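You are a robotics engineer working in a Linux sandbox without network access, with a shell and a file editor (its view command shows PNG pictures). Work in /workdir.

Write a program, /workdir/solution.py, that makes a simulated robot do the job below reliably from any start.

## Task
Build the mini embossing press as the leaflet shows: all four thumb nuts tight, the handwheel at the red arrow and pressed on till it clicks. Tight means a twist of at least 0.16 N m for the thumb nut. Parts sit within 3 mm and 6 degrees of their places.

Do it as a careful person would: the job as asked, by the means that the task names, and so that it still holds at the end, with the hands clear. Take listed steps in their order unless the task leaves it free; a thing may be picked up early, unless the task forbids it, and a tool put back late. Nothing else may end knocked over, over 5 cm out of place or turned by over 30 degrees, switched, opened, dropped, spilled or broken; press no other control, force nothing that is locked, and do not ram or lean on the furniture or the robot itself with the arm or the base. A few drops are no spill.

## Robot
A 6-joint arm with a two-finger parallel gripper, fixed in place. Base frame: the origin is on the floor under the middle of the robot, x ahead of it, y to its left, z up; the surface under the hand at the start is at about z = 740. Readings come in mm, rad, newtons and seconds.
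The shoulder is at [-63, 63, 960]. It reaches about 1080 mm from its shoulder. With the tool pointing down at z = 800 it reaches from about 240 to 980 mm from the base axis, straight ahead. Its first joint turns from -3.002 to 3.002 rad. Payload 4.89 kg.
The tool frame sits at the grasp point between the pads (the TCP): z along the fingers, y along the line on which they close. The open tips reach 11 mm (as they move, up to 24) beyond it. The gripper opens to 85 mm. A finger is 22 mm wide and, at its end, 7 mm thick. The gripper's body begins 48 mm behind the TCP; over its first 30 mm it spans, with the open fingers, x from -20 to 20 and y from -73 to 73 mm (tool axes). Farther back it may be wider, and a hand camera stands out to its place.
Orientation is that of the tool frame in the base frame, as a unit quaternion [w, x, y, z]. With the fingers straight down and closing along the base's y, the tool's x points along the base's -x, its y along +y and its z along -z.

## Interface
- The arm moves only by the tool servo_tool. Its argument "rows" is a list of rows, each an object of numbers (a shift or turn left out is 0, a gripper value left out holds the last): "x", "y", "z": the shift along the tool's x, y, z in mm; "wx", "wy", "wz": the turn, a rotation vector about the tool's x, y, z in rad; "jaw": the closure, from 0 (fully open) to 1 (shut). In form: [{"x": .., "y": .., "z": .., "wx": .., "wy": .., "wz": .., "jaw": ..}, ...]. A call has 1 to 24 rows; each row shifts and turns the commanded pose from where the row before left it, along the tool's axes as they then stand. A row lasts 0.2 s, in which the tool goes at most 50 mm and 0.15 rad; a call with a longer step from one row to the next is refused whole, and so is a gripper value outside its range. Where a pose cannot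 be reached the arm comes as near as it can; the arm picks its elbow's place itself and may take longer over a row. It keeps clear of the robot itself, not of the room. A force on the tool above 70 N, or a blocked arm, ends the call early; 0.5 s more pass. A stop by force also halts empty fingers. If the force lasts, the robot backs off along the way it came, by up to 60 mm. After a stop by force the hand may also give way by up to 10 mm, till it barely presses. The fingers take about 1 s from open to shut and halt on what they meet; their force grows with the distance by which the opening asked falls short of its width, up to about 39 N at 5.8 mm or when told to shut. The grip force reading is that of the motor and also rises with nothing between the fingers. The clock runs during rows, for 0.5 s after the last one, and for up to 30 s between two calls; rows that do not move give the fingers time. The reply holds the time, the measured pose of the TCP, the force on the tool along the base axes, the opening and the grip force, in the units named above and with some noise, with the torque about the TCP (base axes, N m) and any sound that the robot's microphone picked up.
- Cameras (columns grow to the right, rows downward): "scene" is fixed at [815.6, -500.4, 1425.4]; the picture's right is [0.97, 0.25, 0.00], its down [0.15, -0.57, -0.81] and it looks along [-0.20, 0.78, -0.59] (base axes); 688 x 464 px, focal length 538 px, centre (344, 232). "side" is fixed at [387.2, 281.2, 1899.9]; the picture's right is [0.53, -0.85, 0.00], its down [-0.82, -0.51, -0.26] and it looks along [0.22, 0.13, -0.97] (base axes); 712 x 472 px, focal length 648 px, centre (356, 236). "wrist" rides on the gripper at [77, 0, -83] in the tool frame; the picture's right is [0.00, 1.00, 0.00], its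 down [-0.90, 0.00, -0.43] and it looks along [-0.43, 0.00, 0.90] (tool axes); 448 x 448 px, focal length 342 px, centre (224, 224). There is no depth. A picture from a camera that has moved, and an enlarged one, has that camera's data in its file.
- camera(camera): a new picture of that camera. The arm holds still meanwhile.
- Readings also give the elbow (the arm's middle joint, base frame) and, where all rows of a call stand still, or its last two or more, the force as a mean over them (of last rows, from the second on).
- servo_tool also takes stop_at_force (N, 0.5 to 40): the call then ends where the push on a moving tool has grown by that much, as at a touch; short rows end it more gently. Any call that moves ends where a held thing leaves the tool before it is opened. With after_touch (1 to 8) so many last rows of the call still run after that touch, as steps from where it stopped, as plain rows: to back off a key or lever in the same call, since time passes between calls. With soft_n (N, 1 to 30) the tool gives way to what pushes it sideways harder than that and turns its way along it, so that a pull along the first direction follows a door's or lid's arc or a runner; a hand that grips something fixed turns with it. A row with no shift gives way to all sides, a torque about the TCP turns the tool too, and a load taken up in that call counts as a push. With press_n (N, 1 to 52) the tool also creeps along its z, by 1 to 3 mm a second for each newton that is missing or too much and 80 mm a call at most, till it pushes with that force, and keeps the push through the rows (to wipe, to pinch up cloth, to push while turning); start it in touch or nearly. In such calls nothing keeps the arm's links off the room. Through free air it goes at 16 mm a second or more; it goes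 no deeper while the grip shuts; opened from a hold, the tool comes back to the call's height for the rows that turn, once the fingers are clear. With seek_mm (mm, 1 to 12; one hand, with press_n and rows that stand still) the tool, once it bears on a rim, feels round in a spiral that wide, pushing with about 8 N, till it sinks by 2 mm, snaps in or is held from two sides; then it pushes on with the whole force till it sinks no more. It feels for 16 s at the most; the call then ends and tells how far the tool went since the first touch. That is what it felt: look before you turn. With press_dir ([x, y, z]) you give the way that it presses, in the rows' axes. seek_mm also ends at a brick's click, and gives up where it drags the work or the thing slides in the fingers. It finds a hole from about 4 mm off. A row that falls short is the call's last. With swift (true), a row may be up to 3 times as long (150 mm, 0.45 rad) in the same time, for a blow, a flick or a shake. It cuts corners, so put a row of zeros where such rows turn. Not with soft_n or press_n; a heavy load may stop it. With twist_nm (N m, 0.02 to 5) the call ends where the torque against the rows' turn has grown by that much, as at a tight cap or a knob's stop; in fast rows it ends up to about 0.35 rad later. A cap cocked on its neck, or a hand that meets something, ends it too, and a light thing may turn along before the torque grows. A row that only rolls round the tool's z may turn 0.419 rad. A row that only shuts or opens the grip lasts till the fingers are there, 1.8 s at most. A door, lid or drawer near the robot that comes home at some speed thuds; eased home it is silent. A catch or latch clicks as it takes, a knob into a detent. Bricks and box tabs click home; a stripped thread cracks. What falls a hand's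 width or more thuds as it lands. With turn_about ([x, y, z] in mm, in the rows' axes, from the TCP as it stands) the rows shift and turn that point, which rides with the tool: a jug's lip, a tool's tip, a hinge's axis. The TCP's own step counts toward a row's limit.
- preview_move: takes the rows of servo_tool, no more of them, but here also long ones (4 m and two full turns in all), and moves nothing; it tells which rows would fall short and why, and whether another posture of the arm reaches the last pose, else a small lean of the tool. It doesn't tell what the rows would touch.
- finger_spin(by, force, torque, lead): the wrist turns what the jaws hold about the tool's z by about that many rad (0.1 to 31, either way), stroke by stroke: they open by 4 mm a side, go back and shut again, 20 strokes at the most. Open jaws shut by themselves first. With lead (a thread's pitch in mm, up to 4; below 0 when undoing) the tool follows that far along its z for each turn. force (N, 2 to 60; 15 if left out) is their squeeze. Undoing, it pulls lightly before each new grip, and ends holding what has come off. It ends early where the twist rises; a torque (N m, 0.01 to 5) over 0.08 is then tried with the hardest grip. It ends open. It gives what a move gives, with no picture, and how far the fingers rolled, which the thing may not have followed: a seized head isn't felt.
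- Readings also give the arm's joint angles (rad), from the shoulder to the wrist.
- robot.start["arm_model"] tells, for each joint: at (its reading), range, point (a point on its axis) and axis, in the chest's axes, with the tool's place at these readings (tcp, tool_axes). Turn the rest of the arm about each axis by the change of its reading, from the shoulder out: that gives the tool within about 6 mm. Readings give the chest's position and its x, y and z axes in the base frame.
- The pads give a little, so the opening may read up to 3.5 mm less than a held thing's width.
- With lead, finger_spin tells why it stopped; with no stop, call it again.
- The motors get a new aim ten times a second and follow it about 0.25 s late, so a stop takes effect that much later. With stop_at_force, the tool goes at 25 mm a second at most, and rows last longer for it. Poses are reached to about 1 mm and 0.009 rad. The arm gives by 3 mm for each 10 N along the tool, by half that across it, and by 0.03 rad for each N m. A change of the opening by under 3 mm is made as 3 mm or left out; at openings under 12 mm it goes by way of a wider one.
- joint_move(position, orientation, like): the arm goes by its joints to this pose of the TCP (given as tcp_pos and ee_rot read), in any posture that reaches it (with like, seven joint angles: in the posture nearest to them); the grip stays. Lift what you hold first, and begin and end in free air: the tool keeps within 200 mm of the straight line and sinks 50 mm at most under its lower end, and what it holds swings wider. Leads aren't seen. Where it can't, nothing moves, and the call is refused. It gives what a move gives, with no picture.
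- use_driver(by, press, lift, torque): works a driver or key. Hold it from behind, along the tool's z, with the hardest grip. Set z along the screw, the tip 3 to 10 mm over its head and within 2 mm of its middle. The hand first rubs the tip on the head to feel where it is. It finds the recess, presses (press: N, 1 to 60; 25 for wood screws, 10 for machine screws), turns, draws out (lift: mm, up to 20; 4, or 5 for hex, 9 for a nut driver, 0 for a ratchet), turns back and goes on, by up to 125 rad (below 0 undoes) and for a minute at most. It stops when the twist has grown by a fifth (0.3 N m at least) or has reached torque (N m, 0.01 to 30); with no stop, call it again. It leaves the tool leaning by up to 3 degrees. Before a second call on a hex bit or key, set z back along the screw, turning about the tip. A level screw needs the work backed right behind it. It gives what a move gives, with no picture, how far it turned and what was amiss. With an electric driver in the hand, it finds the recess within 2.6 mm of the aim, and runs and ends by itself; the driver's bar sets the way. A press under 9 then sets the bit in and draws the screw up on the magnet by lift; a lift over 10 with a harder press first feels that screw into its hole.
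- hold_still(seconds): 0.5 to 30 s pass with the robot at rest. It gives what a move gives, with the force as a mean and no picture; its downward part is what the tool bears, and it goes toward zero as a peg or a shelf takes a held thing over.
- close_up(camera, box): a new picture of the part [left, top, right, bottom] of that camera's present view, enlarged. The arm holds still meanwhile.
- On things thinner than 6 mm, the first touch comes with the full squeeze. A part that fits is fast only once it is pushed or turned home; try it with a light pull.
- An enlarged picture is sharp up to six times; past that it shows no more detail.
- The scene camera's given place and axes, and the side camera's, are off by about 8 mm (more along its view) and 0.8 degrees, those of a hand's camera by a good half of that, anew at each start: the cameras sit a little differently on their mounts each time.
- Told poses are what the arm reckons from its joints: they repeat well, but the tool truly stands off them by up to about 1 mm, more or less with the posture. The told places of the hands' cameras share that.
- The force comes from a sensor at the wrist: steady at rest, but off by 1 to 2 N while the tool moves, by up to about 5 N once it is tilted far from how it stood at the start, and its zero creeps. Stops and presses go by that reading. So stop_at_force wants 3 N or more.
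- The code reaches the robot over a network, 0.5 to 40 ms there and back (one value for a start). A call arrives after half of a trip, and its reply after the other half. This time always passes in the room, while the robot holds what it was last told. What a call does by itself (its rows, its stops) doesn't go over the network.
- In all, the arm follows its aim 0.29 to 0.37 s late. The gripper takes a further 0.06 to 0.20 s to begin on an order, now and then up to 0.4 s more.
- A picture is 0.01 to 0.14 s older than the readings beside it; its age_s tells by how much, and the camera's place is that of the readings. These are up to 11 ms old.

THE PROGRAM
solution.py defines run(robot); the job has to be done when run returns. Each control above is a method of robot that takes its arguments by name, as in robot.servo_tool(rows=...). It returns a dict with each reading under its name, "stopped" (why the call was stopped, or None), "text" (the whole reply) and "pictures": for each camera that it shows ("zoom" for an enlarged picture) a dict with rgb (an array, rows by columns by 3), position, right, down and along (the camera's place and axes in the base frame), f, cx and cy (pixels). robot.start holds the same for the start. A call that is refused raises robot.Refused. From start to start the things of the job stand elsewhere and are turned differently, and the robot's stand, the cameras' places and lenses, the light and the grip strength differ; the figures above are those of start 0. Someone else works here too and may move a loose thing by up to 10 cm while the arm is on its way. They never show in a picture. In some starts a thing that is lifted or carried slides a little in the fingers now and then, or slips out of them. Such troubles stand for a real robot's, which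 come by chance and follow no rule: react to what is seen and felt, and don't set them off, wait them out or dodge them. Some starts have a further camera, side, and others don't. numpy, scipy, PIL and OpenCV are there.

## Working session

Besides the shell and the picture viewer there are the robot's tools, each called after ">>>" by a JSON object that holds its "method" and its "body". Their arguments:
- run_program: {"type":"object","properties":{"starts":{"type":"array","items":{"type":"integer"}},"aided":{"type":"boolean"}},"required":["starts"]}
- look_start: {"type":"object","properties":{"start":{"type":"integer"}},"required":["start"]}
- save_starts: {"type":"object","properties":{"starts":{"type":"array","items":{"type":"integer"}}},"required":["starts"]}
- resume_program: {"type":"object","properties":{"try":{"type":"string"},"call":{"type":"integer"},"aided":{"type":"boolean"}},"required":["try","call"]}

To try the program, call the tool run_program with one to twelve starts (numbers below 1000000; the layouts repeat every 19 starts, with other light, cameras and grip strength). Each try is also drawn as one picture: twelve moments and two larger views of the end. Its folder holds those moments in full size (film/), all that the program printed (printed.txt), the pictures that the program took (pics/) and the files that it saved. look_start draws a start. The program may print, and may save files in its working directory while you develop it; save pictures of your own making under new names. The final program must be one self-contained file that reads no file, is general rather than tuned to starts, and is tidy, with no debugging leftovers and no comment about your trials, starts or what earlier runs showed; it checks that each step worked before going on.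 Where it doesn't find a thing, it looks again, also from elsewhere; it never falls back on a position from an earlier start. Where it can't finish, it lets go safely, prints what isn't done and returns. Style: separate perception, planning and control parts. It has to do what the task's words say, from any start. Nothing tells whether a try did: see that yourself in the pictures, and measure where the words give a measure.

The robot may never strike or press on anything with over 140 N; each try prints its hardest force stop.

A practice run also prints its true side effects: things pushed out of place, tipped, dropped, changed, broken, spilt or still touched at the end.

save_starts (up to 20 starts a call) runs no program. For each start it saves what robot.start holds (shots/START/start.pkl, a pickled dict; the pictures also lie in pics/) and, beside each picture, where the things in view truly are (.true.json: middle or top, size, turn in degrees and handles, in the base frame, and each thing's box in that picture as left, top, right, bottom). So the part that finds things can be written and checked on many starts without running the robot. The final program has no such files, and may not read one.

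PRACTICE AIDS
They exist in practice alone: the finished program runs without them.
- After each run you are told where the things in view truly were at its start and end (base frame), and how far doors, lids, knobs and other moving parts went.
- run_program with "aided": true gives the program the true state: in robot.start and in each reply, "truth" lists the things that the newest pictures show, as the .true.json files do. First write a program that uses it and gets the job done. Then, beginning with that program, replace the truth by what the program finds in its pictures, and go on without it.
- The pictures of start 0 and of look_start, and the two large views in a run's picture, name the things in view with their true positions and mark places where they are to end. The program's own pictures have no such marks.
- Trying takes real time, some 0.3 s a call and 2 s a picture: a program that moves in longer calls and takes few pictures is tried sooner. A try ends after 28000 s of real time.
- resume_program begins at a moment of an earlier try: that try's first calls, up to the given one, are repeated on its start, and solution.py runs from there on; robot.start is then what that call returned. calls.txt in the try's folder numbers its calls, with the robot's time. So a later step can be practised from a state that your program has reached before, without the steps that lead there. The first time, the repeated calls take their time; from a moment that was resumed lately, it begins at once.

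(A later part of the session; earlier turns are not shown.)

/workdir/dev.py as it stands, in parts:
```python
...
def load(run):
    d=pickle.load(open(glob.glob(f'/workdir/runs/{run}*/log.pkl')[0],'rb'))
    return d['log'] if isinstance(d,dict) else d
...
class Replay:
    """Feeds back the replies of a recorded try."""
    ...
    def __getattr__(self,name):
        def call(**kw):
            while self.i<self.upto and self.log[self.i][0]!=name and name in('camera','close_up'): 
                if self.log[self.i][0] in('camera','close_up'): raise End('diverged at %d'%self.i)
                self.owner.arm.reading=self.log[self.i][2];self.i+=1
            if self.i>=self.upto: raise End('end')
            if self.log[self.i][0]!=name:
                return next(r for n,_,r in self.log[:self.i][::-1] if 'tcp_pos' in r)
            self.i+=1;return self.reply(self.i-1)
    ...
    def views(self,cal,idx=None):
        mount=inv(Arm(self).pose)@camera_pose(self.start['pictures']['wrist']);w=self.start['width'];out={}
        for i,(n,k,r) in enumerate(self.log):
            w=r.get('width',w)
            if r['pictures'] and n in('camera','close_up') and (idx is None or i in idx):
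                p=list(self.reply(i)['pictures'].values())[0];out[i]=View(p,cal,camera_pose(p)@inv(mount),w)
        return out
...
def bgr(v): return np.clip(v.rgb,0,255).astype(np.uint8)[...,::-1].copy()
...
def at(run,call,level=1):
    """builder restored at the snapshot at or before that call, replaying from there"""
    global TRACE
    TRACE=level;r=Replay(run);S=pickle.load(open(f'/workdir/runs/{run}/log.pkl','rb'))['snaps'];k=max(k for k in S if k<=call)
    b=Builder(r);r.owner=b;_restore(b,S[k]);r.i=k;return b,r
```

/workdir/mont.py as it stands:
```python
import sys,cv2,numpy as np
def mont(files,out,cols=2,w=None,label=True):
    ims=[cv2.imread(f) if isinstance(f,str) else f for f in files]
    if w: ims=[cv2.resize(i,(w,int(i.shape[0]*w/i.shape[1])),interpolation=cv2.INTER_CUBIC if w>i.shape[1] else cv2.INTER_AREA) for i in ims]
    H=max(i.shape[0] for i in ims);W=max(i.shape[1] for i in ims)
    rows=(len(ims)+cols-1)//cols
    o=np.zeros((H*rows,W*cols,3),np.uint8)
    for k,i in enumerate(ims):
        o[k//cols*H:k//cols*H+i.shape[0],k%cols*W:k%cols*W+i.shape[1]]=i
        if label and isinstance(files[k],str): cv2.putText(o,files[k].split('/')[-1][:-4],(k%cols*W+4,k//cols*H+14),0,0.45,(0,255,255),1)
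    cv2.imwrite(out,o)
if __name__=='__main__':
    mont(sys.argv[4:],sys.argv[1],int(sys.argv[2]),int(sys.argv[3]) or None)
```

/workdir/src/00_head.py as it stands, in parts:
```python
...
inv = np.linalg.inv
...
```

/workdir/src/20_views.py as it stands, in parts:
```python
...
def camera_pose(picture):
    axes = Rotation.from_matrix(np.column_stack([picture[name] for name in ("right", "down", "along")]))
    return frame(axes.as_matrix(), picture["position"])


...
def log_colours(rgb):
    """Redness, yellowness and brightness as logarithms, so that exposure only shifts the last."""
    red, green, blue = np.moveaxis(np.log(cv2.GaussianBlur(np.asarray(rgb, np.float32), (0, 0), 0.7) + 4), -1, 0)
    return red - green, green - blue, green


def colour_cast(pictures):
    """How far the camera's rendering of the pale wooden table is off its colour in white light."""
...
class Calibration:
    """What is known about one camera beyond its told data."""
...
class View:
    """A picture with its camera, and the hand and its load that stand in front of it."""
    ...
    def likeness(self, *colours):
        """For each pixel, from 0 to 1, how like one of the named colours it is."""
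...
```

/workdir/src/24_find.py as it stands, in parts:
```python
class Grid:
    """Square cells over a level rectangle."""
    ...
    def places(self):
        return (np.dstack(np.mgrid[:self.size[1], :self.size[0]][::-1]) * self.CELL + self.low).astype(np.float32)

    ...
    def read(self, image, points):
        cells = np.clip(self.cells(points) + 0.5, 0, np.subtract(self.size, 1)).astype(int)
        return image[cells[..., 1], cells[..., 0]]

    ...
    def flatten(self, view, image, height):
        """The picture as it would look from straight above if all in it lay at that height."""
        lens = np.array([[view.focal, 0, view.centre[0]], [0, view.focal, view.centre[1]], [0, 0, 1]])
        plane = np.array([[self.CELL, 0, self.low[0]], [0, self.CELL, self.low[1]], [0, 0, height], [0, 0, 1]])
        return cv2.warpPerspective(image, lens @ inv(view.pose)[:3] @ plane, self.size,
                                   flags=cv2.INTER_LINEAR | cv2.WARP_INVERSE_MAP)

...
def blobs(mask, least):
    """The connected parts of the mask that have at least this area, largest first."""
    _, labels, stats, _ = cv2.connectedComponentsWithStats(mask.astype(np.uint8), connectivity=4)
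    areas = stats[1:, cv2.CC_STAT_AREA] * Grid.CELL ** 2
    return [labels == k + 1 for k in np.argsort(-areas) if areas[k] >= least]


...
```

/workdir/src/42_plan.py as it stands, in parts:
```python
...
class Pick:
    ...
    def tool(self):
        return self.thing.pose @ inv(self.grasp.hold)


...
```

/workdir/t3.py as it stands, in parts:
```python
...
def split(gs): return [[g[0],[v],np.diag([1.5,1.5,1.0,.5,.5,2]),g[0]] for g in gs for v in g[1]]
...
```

View /workdir/v/a.png

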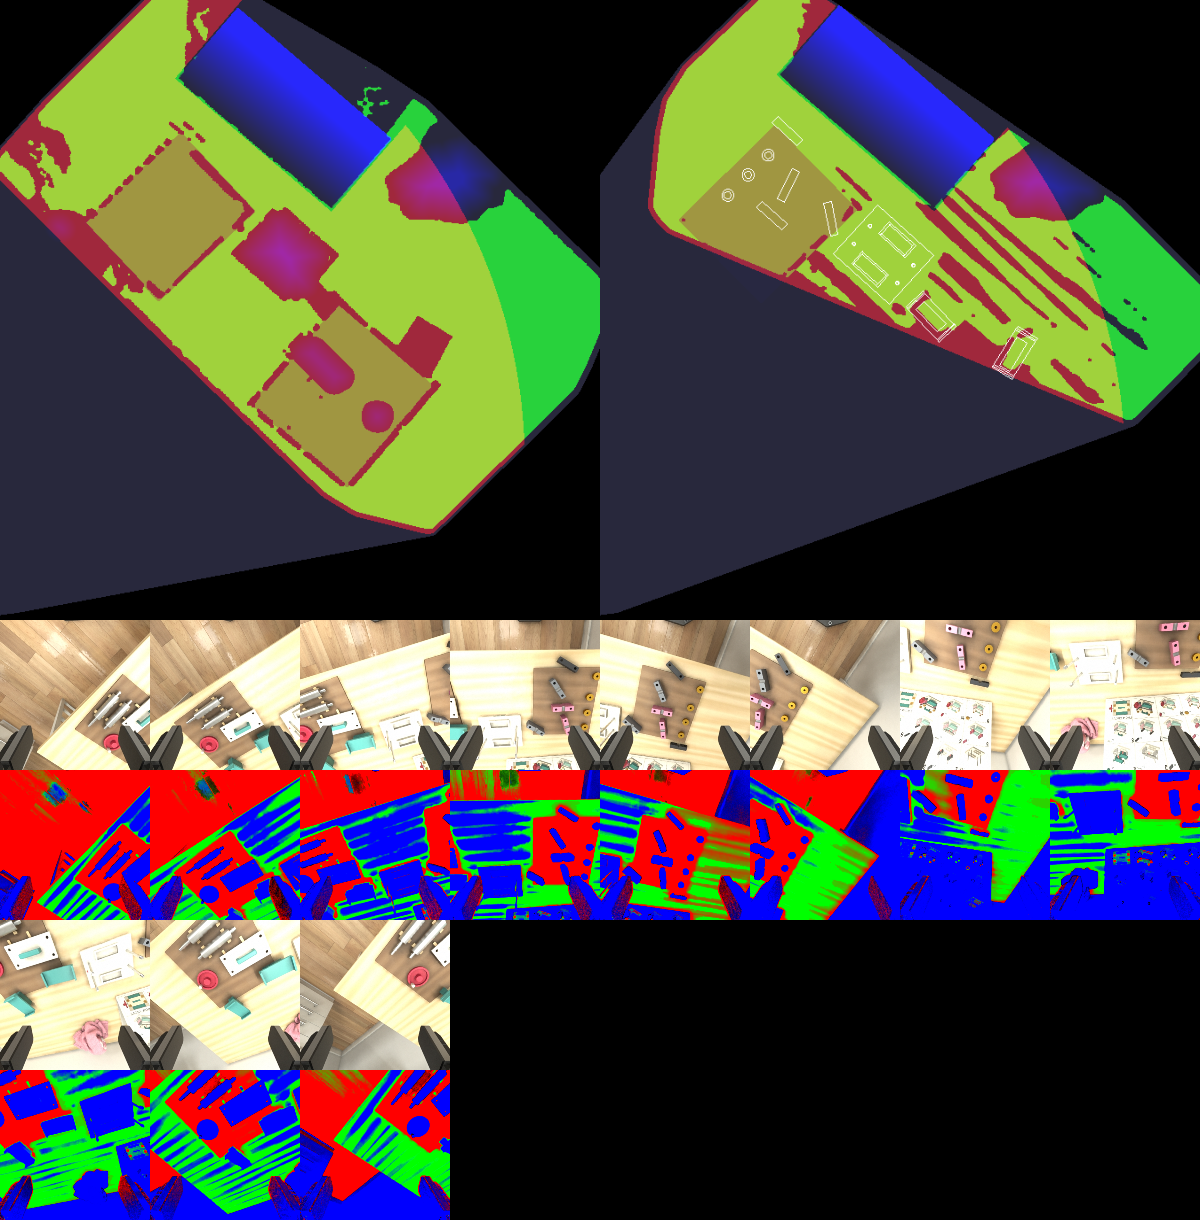

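```bash
cd /workdir && cat > t62.py <<'EOF'
exec(open('dev.py').read())
import re
seen={}
for d in sorted(glob.glob('runs/*_start*'),reverse=True):
    s=int(d.split('start')[1])
    fs=sorted(glob.glob(d+'/pics/*_wrist.png'))[1:12]
    if s in seen or len(fs)<11 or int(d[5:8])<12 or not os.path.exists(d+'/pics/002_wrist.png'): continue
    P=[cv2.imread(f)[...,::-1] for f in fs]
    A=np.concatenate([p.reshape(-1,3) for p in P])
    seen[s]=(d,(A>=250).mean(0),np.percentile(A[:,1],[50,85]),colour_cast([{'rgb':p} for p in P]),[int(p.mean()) for p in P])
for s,v in sorted(seen.items(),key=lambda kv:-kv[1][1].max())[:14]: print(v[0][5:],*v[1:])
print(len(seen)); 
for s,v in sorted(seen.items(),key=lambda kv:kv[1][2][1])[:5]: print(v[0][5:],*v[1:])
C=np.array([v[3] for v in seen.values()]);print(np.percentile(C,[0,5,50,95,100],axis=0))
EOF
python t62.py; df -h /workdir | tail -1; du -sh runs
```

```text
033_start129 [0.44 0.34 0.07] [206. 255.] [-0.12  0.  ] [171, 178, 196, 185, 172, 174, 206, 203, 202, 195, 171]
030_start123 [0.1  0.02 0.  ] [140. 214.] [-0.01 -0.02] [121, 135, 135, 148, 141, 140, 161, 154, 166, 161, 134]
032_start132 [0.07 0.02 0.01] [168. 218.] [-0.05 -0.06] [135, 154, 163, 144, 141, 143, 169, 172, 168, 169, 159]
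032_start134 [0.06 0.01 0.  ] [150. 207.] [-0.01 -0.  ] [135, 133, 136, 141, 131, 135, 145, 161, 164, 163, 157]
029_start112 [0.04 0.   0.  ] [134. 179.] [0.11 0.15] [115, 132, 121, 130, 108, 122, 127, 129, 138, 139, 129]
027_start105 [0.04 0.   0.  ] [160. 199.] [ 0.01 -0.04] [137, 150, 138, 143, 137, 128, 150, 155, 167, 160, 148]
030_start122 [0.03 0.   0.  ] [134. 195.] [0.02 0.01] [118, 134, 137, 135, 134, 132, 154, 147, 143, 141, 113]
026_start20 [0.02 0.   0.  ] [141. 186.] [-0.01 -0.02] [129, 115, 149, 123, 113, 141, 129, 130, 141, 135, 147]
027_start104 [0.01 0.   0.  ] [134. 197.] [-0.03 -0.01] [112, 127, 126, 122, 118, 140, 157, 145, 141, 135, 151]
027_start101 [0.01 0.   0.  ] [137. 181.] [-0.   -0.03] [120, 121, 125, 129, 133, 107, 120, 154, 143, 142, 138]
025_start37 [0. 0. 0.] [144. 190.] [-0.05 -0.04] [116, 130, 124, 141, 134, 121, 136, 144, 148, 141, 139]
028_start107 [0. 0. 0.] [137. 179.] [-0.02 -0.  ] [104, 116, 141, 127, 131, 120, 114, 119, 136, 136, 128]
028_start106 [0. 0. 0.] [108. 175.] [0.05 0.05] [97, 108, 121, 118, 118, 109, 134, 138, 135, 119, 99]
017_start0 [0. 0. 0.] [115. 162.] [ 0. -0.] [106, 102, 102, 99, 96, 116, 116, 118, 111, 126, 110]
40
032_start137 [0. 0. 0.] [108. 134.] [-0.06 -0.04] [103, 98, 91, 95, 83, 84, 94, 96, 108, 100, 97]
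032_start133 [0. 0. 0.] [106. 141.] [-0.04 -0.  ] [100, 97, 94, 100, 92, 88, 95, 104, 111, 97, 91]
029_start114 [0. 0. 0.] [113. 145.] [-0.01 -0.02] [95, 97, 108, 92, 95, 99, 122, 105, 109, 111, 109]
028_start111 [0. 0. 0.] [111. 150.] [-0.05 -0.05] [92, 102, 104, 106, 98, 98, 103, 117, 120, 114, 82]
024_start22 [0. 0. 0.] [116. 151.] [-0.04 -0.01] [101, 113, 111, 111, 100, 92, 98, 99, 117, 110, 115]
[[-0.12 -0.12]
 [-0.11 -0.08]
 [-0.03 -0.02]
 [ 0.02  0.05]
 [ 0.11  0.15]]
/dev/vda        252G   13G   69G  16% /
11G	runs
```

```bash
cd /workdir && cat > t63.py <<'EOF'
exec(open('dev.py').read())
run='033_start129'
b,r=at(run,63)
V=r.views(b.eyes.calibration,set(range(0,46)))
ks=[5,7,17]
rows=[]
for k in ks:
    v=V[k];a=v.rgb
    clip=(a>=250)
    code=np.zeros(a.shape,np.uint8); code[...,2]=clip[...,0]*255; code[...,1]=clip[...,1]*255; code[...,0]=clip[...,2]*255
    B=np.clip((a[...,2]-170)*3,0,255).astype(np.uint8)
    rows.append(np.hstack([bgr(v),code,cv2.applyColorMap(B,cv2.COLORMAP_JET)]))
    m=clip[...,0]&clip[...,1]
    print(k,np.histogram(a[...,2][m],np.arange(170,261,5))[0], a.max((0,1)), np.histogram(a[...,0],np.arange(240,257,1))[0])
cv2.imwrite('v/a.png',np.vstack(rows))
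EOF
python t63.py
```

```text
5 [   0    0   39  260  853 1763 2768 4625 5983 7232 8060 7247 6516 6983 7354 6919 9636 7475] [255. 255. 255.] [  937   889   818   833   847   805   801   756   857   824   868  1134  2605  8356 19332 63614]
7 [   0    0  167  887 2648 4841 4586 4594 5292 6336 5354 5288 5369 5496 5010 5579 8801 5754] [255. 255. 255.] [  447   478   523   454   446   503   531   550   510   566   666   920  2519  7945 18268 61592]
17 [    0     0   758  3312  5740  7394  7693  7543  8556  7094  4372  3946  7119  4491  1989  2465 11158 11637] [255. 255. 255.] [  589   528   566   656   591   652   672   744   745   933  1088  1598  3931 11437 24828 81819]
```

View /workdir/v/a.png

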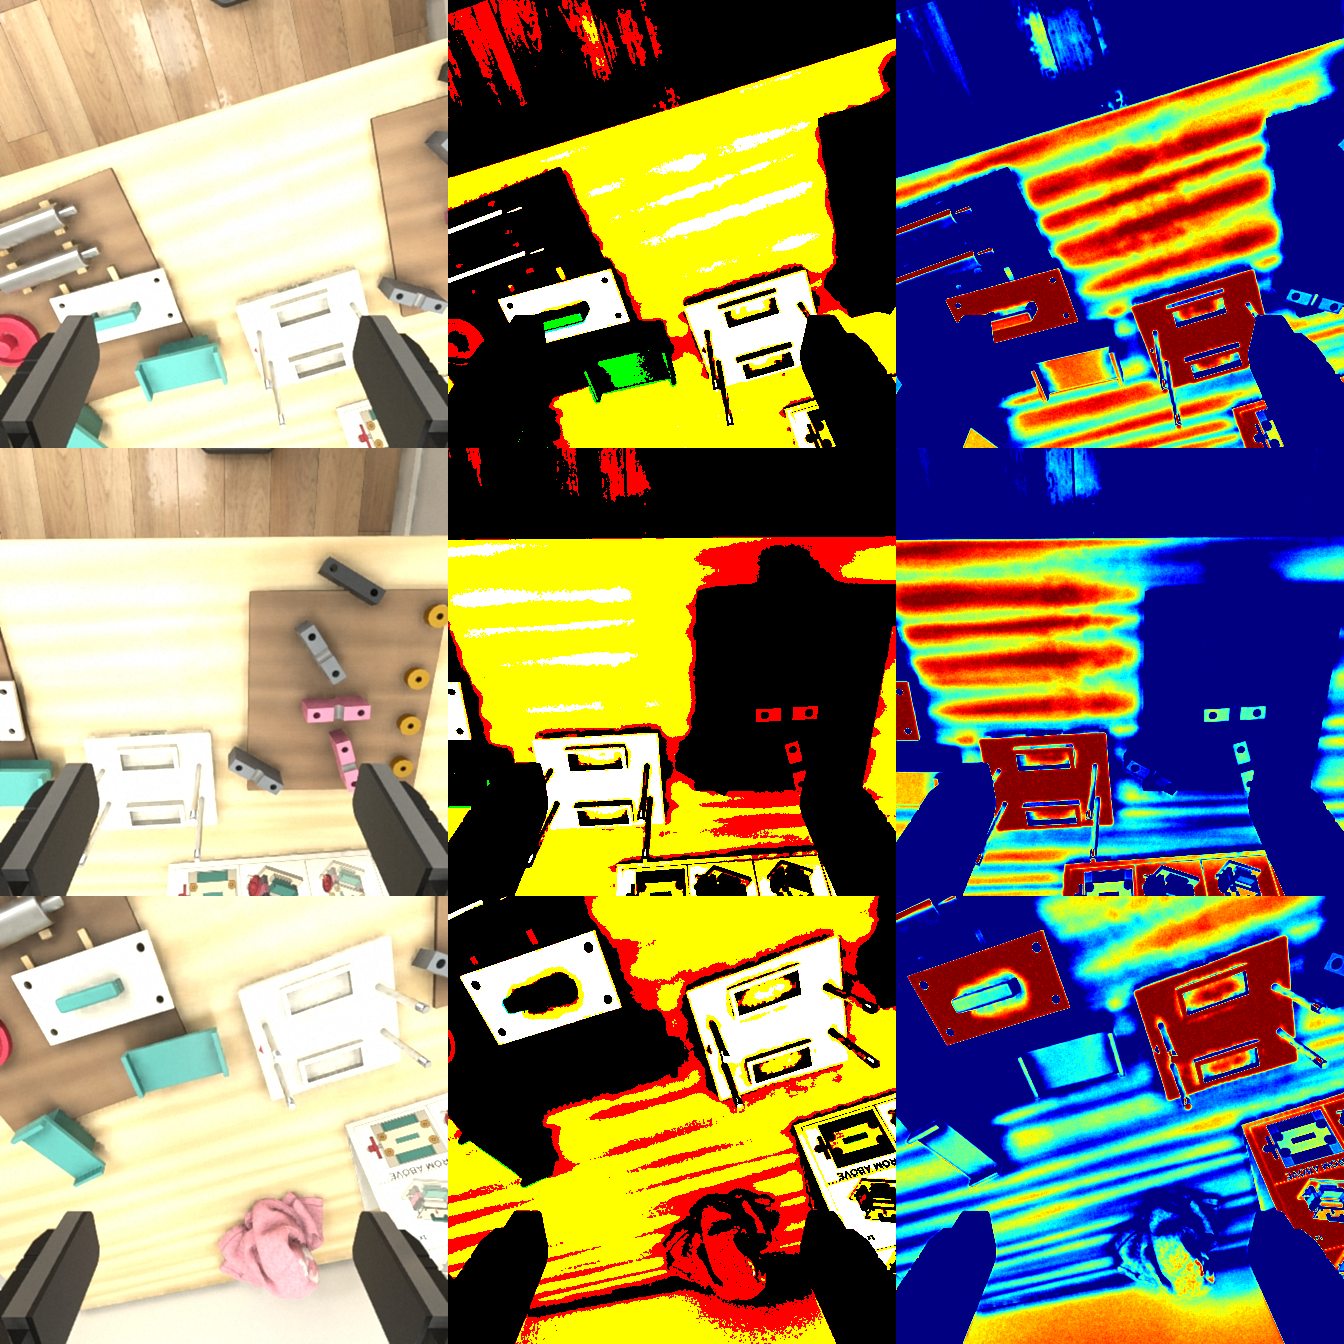

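```bash
cd /workdir && ls shots | tr '\n' ' '; cat runs/033_start129/pics/000_wrist.json | head -c 700
```

```text
0 1 10 11 12 13 14 15 16 17 18 2 3 4 5 6 7 8 9 {"position": [296.3, 323.5, 1147.2], "right": [-0.0019, 1.0, 0.0015], "down": [0.9029, 0.001, 0.43], "along": [0.4299, 0.0021, -0.9029], "f": 342.5, "cx": 224.0, "cy": 224.0, "age_s": 0.034}
```

>>> {"method": "save_starts", "body": {"starts": [1000,1001,1002,1003,1004,1005,1006,1007,1008,1009,1010,1011,1012,1013,1014,1015,1016,1017,1018,1019]}}

```text
shots/1000: start.pkl, pics/000_scene.true.json, pics/000_wrist.true.json, pics/000_side.true.json
shots/1001: start.pkl, pics/000_scene.true.json, pics/000_wrist.true.json, pics/000_side.true.json
shots/1002: start.pkl, pics/000_scene.true.json, pics/000_wrist.true.json, pics/000_side.true.json
shots/1003: start.pkl, pics/000_scene.true.json, pics/000_wrist.true.json, pics/000_side.true.json
shots/1004: start.pkl, pics/000_scene.true.json, pics/000_wrist.true.json, pics/000_side.true.json
shots/1005: start.pkl, pics/000_scene.true.json, pics/000_wrist.true.json, pics/000_side.true.json
shots/1006: start.pkl, pics/000_scene.true.json, pics/000_wrist.true.json, pics/000_side.true.json
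shots/1007: start.pkl, pics/000_scene.true.json, pics/000_wrist.true.json, pics/000_side.true.json
shots/1008: start.pkl, pics/000_scene.true.json, pics/000_wrist.true.json, pics/000_side.true.json
shots/1009: start.pkl, pics/000_scene.true.json, pics/000_wrist.true.json, pics/000_side.true.json
shots/1010: start.pkl, pics/000_scene.true.json, pics/000_wrist.true.json, pics/000_side.true.json
shots/1011: start.pkl, pics/000_scene.true.json, pics/000_wrist.true.json, pics/000_side.true.json
shots/1012: start.pkl, pics/000_scene.true.json, pics/000_wrist.true.json, pics/000_side.true.json
shots/1013: start.pkl, pics/000_scene.true.json, pics/000_wrist.true.json, pics/000_side.true.json
shots/1014: start.pkl, pics/000_scene.true.json, pics/000_wrist.true.json, pics/000_side.true.json
shots/1015: start.pkl, pics/000_scene.true.json, pics/000_wrist.true.json, pics/000_side.true.json
shots/1016: start.pkl, pics/000_scene.true.json, pics/000_wrist.true.json, pics/000_side.true.json
shots/1017: start.pkl, pics/000_scene.true.json, pics/000_wrist.true.json, pics/000_side.true.json
shots/1018: start.pkl, pics/000_scene.true.json, pics/000_wrist.true.json, pics/000_side.true.json
shots/1019: start.pkl, pics/000_scene.true.json, pics/000_wrist.true.json, pics/000_side.true.json
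```

```bash
cd /workdir && cat > t64.py <<'EOF'
exec(open('dev.py').read())
D={}
for d in sorted(glob.glob('runs/*_start*'))+glob.glob('shots/*'):
    s=int(d.split('start')[1]) if 'runs' in d else int(d.split('/')[1])
    if os.path.exists(d+'/pics/000_scene.png') and os.path.exists(d+'/pics/002_wrist.png') or 'shots' in d: D[s]=d
ims=[];S=[]
for s,d in sorted(D.items()):
    w=cv2.imread(d+'/pics/000_wrist.png');sc=cv2.imread(d+'/pics/000_scene.png')
    S.append((w.mean(),s,(w[...,2]>=250).mean(),(sc[...,2]>=250).mean(),(sc[...,1]>=250).mean(),sc.mean(),w))
S.sort(key=lambda t:-t[0])
print(len(S));print([(t[1],round(t[0])) for t in S[:10]],[(t[1],round(t[0])) for t in S[-6:]]);print('scene',[(t[1],round(float(t[3]),2),round(float(t[4]),2)) for t in sorted(S,key=lambda t:-t[3])[:8]])
for t in S:
    im=cv2.resize(t[6],(100,100),interpolation=cv2.INTER_AREA);cv2.putText(im,str(t[1]),(2,12),0,0.4,(255,0,0),1);ims.append(im)
ims+=[np.zeros_like(ims[0])]*(-len(ims)%12)
cv2.imwrite('v/a.png',np.vstack([np.hstack(ims[i:i+12]) for i in range(0,len(ims),12)]))
EOF
python t64.py
```

```text
77
[(129, 182), (134, 153), (132, 140), (19, 139), (1017, 138), (10, 133), (6, 131), (8, 131), (101, 130), (105, 129)] [(28, 97), (133, 95), (1013, 94), (3, 93), (16, 91), (114, 91)]
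scene [(123, 0.08, 0.01), (134, 0.04, 0.01), (1017, 0.02, 0.01), (129, 0.01, 0.0), (115, 0.01, 0.01), (1009, 0.01, 0.0), (116, 0.0, 0.01), (8, 0.0, 0.0)]
```

View /workdir/v/a.png

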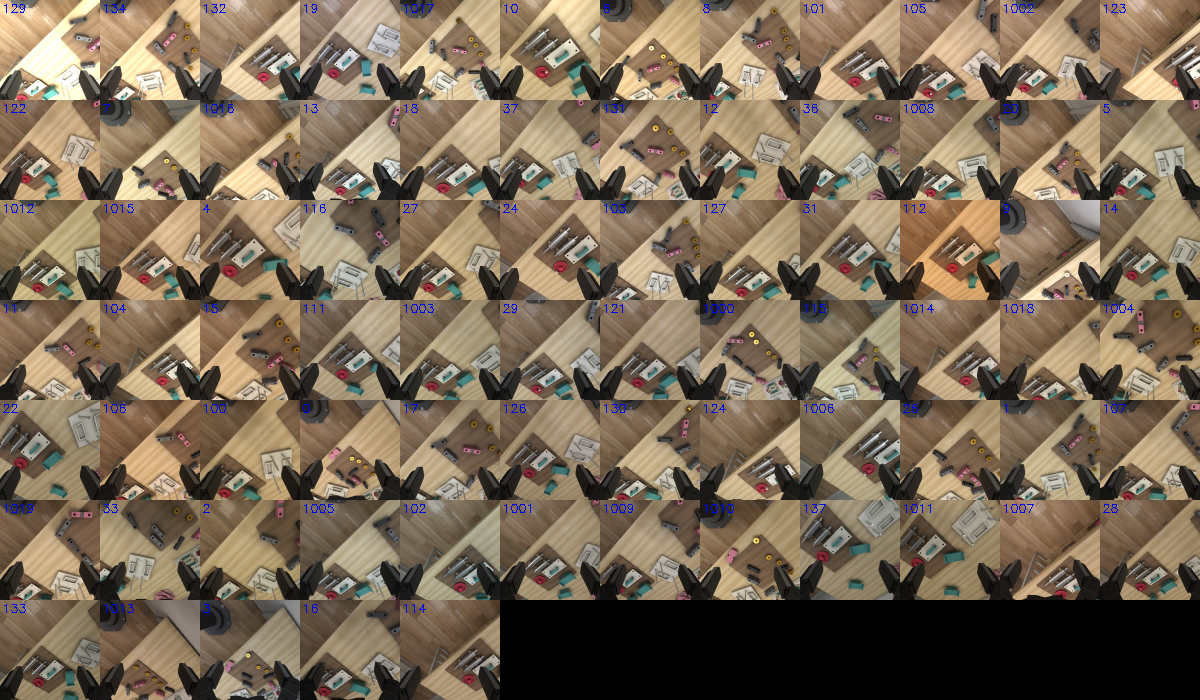

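View /workdir/runs/032_start136/film.png

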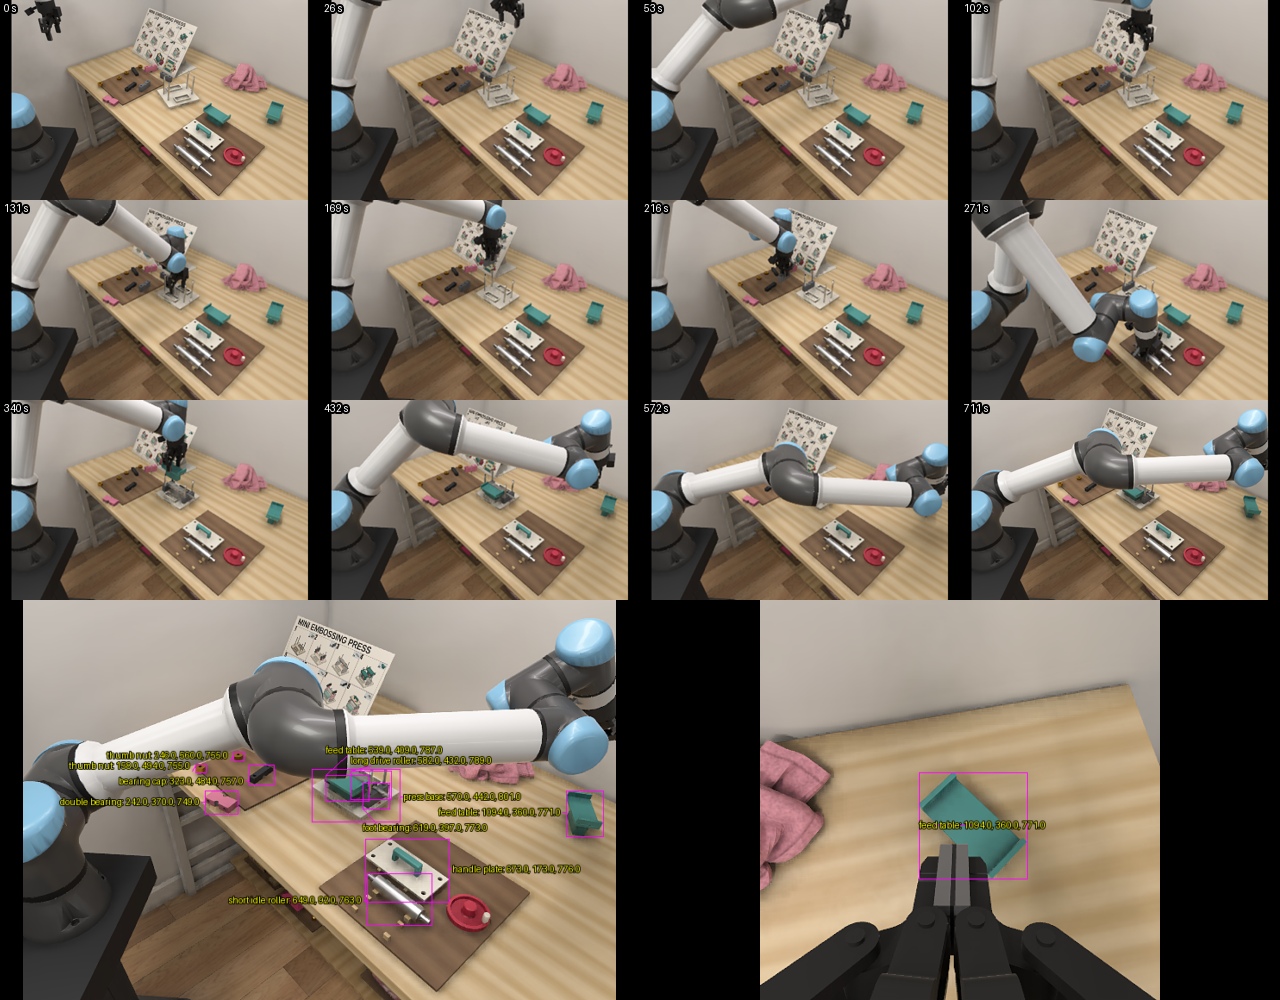

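```bash
cd /workdir && python - <<'EOF'
import pickle,numpy as np
d=pickle.load(open('runs/033_start136/log.pkl','rb'));s=d['start'];m=s['arm_model']
print(s['chest position'],m['point'],m['tcp'],m['range'])
EOF
grep -n "feed table\|SNAP" runs/033_start136/trace.txt | sed -n 1,24p | cut -c1-160; awk '{print $1,$2,$4}' runs/032_start136/calls.txt | sed -n 150,330p | awk '{printf "%s%s ", ($3=="camera"?"c":($3=="servo_tool"?"":$3)), ($3=="camera"?$1:".")}'
```

```text
[-0.0, 0.1, 959.9] [[60.0, 0.0, 0.0], [-77.1, 16.1, 0.0], [-77.1, 16.1, 0.0], [54.0, 8.8, 424.9], [97.7, 380.2, 307.5], [-28.5, 395.1, 307.5], [-16.8, 494.4, 207.5]] [-16.8, 494.4, 65.4] [[-2.96706, 2.96706], [-1.65806, 1.95477], [0.0, 0.0], [0.03491, 2.86234], [-1.15192, 4.76475], [-2.96706, 2.96706], [-3.05433, 3.05433]]
8:[73] SNAP
20:[100] SNAP
36:[131] SNAP
50:[164] SNAP
51:[170] feed table [735. 265. 778.] [-0.    0.01  1.  ] tilt 0 w 51.9 70 cost 1.8 fit [  0. -45.  16.]
62:[193] SNAP
63:[199] feed table [1001.  310.  769.] [0.   0.01 1.  ] tilt 15 w 6 24 cost 7.3 fit [ 0. 45. 16.]
80:Setback: the feed table does not sit as it should.
82:[264] SNAP
83:[268]   astray feed table [(array([603., 477., 793.]), array([-0.17,  0.11,  0.98]), np.False_)]
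84:[268] feed table [603. 477. 793.] [-0.17  0.11  0.98] tilt 11 w 51.9 70 cost 2.1 fit [ 0. 45. 16.]
95:[290] == feed table done at 536.7
96:[290] SNAP
112:[320] SNAP
120:[344] SNAP
133:[370] SNAP
146:[400] SNAP
161:[432] SNAP
174:[458] SNAP
187:[487] SNAP
203:[523] SNAP
219:[559] SNAP
235:[595] SNAP
254:[628] SNAP
. . . . . c155 . . c158 . . . . . c164 . . . c168 . c170 . . c173 . c175 . . . c179 . . . . . c185 . . c188 . . . . c193 . . . c197 . c199 . . . c203 . c205 . . . c209 . c211 . c213 . c215 . c217 . . . . . . . . . c227 . c229 . c231 . c233 . c235 . c237 . . . . . . . . . c247 . c249 . c251 . c253 . c255 . . . . . . . . . c265 . c267 . c269 . c271 . c273 . c275 . c277 . c279 . c281 . c283 . . . . . . . . . c293 . c295 . c297 . c299 . c301 . . . . . . . . c310 . c312 . c314 . c316 . c318 . . c321 . . . . . . . . . 
```

```bash
cd /workdir && cat > t65.py <<'EOF'
exec(open('dev.py').read())
import json
b,r=at('033_start136',193,0)
ims=[]
for k in (197,199,203,205,209,211,215,217,227,229,233,237,247,249,253,255,265,267,281,283,293,295,310,321):
    f=f'runs/032_start136/pics/{k:03d}_wrist'
    im=cv2.imread(f+'.png');p=json.load(open(f+'.json'));p['rgb']=im[...,::-1]
    v=View(p,b.eyes.calibration,camera_pose(p)@inv(b.eyes.mount))
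    cv=Grid((850,150),(1250,550));cover=cv.flatten(v,v.likeness('teal'),790);bl=blobs(cover>.5,500)
    c=cv.places[bl[0]].mean(0) if bl else None
    print(k,np.round(v.tool[:3,3]),c,end=' | ')
    im=cv2.resize(im,(200,200),interpolation=cv2.INTER_AREA);cv2.putText(im,str(k),(2,14),0,0.5,(255,0,0),1);ims.append(im)
cv2.imwrite('v/a.png',np.vstack([np.hstack(ims[i:i+6]) for i in range(0,len(ims),6)]))
EOF
python t65.py
```

```text
[ WARN:0@0.495] global loadsave.cpp:275 findDecoder imread_('runs/032_start136/pics/197_wrist.png'): can't open/read file: check file path/integrity
Traceback (most recent call last):
  File "/workdir/t65.py", line 7, in <module>
    im=cv2.imread(f+'.png');p=json.load(open(f+'.json'));p['rgb']=im[...,::-1]
                                        ~~~~^^^^^^^^^^^
FileNotFoundError: [Errno 2] No such file or directory: 'runs/032_start136/pics/197_wrist.json'
```

View /workdir/v/a.png

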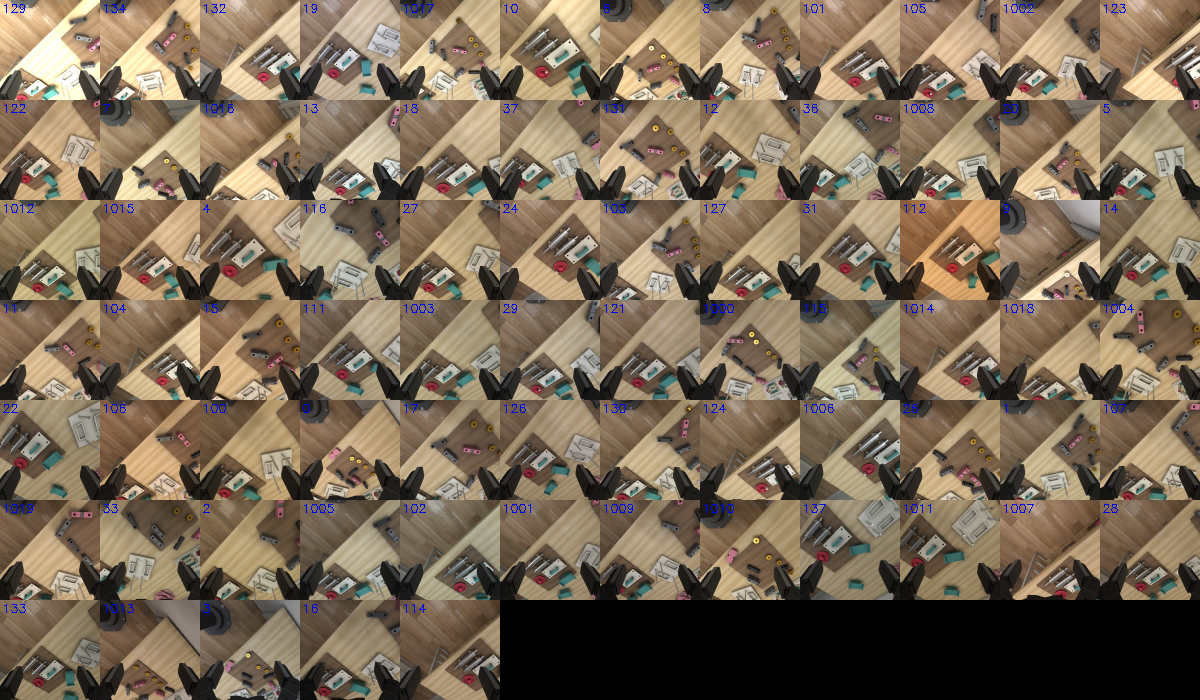

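```bash
cd /workdir && cat > t65.py <<'EOF'
exec(open('dev.py').read())
import json
b,r=at('033_start136',193,0)
fs=sorted(glob.glob('runs/032_start136/pics/*.png'))[3:]
calls=[int(l.split()[0]) for l in open('runs/032_start136/calls.txt') if l.split()[-1] in('camera','close_up')]
print(len(fs),len(calls))
F=dict(zip(calls,fs))
ims=[]
for k in (197,199,203,205,209,211,215,217,227,229,233,237,247,249,253,255,265,267,281,283,293,295,310,321):
    f=F[k][:-4]
    im=cv2.imread(f+'.png');p=json.load(open(f+'.json'));p['rgb']=im[...,::-1]
    v=View(p,b.eyes.calibration,camera_pose(p)@inv(b.eyes.mount))
    cv=Grid((850,150),(1250,550));cover=cv.flatten(v,v.likeness('teal'),790);bl=blobs(cover>.5,500)
    c=np.round(cv.places[bl[0]].mean(0)) if bl else None
    print(k,np.round(v.tool[:3,3]),c,end=' | ')
    im=cv2.resize(im,(200,200),interpolation=cv2.INTER_AREA);cv2.putText(im,str(k),(2,14),0,0.5,(255,0,0),1);ims.append(im)
cv2.imwrite('v/a.png',np.vstack([np.hstack(ims[i:i+6]) for i in range(0,len(ims),6)]))
EOF
python t65.py
```

```text
105 105
197 [967. 290. 905.] [999. 310.] | 199 [975. 243. 892.] [1002.  313.] | 203 [960. 273. 877.] [1003.  312.] | 205 [960. 273. 822.] [1049.  311.] | 209 [ 942.  253. 1041.] [1077.  357.] | 211 [ 858.  340. 1013.] [1070.  358.] | 215 [996. 369. 885.] [1078.  359.] | 217 [1016.  307.  889.] [1079.  358.] | 227 [ 939.  390. 1014.] [1078.  367.] | 229 [927. 272. 994.] [1077.  367.] | 233 [1028.  304.  887.] [1082.  369.] | 237 [1001.  325.  880.] [1074.  370.] | 247 [ 944.  400. 1013.] [1079.  367.] | 249 [933. 280. 995.] [1077.  367.] | 253 [1028.  304.  886.] [1083.  369.] | 255 [1007.  366.  890.] [1075.  370.] | 265 [ 943.  401. 1013.] [1079.  367.] | 267 [934. 280. 994.] [1077.  367.] | 281 [1029.  304.  887.] [1083.  369.] | 283 [1007.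  365.  890.] [1075.  370.] | 293 [ 944.  402. 1013.] [1088.  361.] | 295 [935. 280. 995.] [1083.  363.] | 310 [ 953.  396. 1014.] [1090.  360.] | 321 [1027.  313.  885.] [1094.  364.] | 
```

View /workdir/v/a.png

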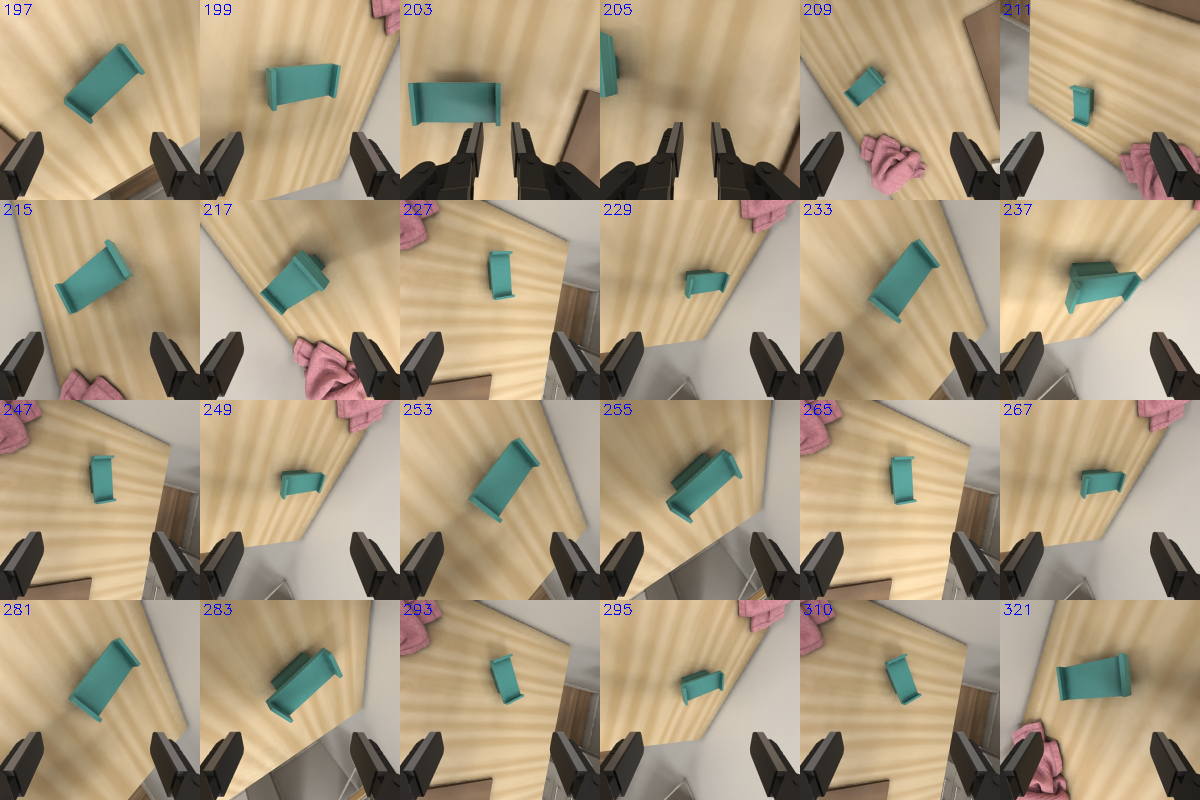

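```bash
cd /workdir && cat > t66.py <<'EOF'
exec(open('dev.py').read())
ims=[]
for run in ('033_start129','030_start123','033_start130'):
    r=Replay(run);V=r.views(Calibration(),set(range(0,24)));vs=[v for v in V.values()][:11]
    red,yellow,light=np.concatenate([np.reshape(log_colours(v.rgb),(3,-1)) for v in vs],axis=1)
    R=np.concatenate([cv2.GaussianBlur(v.rgb,(0,0),.7).reshape(-1,3) for v in vs])
    ok=R.max(1)<248
    def H(a,b,ra,rb,m):
        h=np.histogram2d(b[m],a[m],200,[rb,ra])[0][::-1];return cv2.applyColorMap((np.log1p(h)/np.log1p(h.max())*255).astype(np.uint8),cv2.COLORMAP_JET)
    row=[H(red,yellow,(-.1,.4),(-.1,.5),ok),H(red,light,(-.1,.4),(4,5.6),ok),H(yellow,light,(-.1,.5),(4,5.6),R[:,1]<248)]
    ims.append(np.hstack([cv2.resize(i,(330,330),interpolation=0) for i in row]))
cv2.imwrite('v/a.png',np.vstack(ims))
EOF
python t66.py
```

```text
(no output)
```

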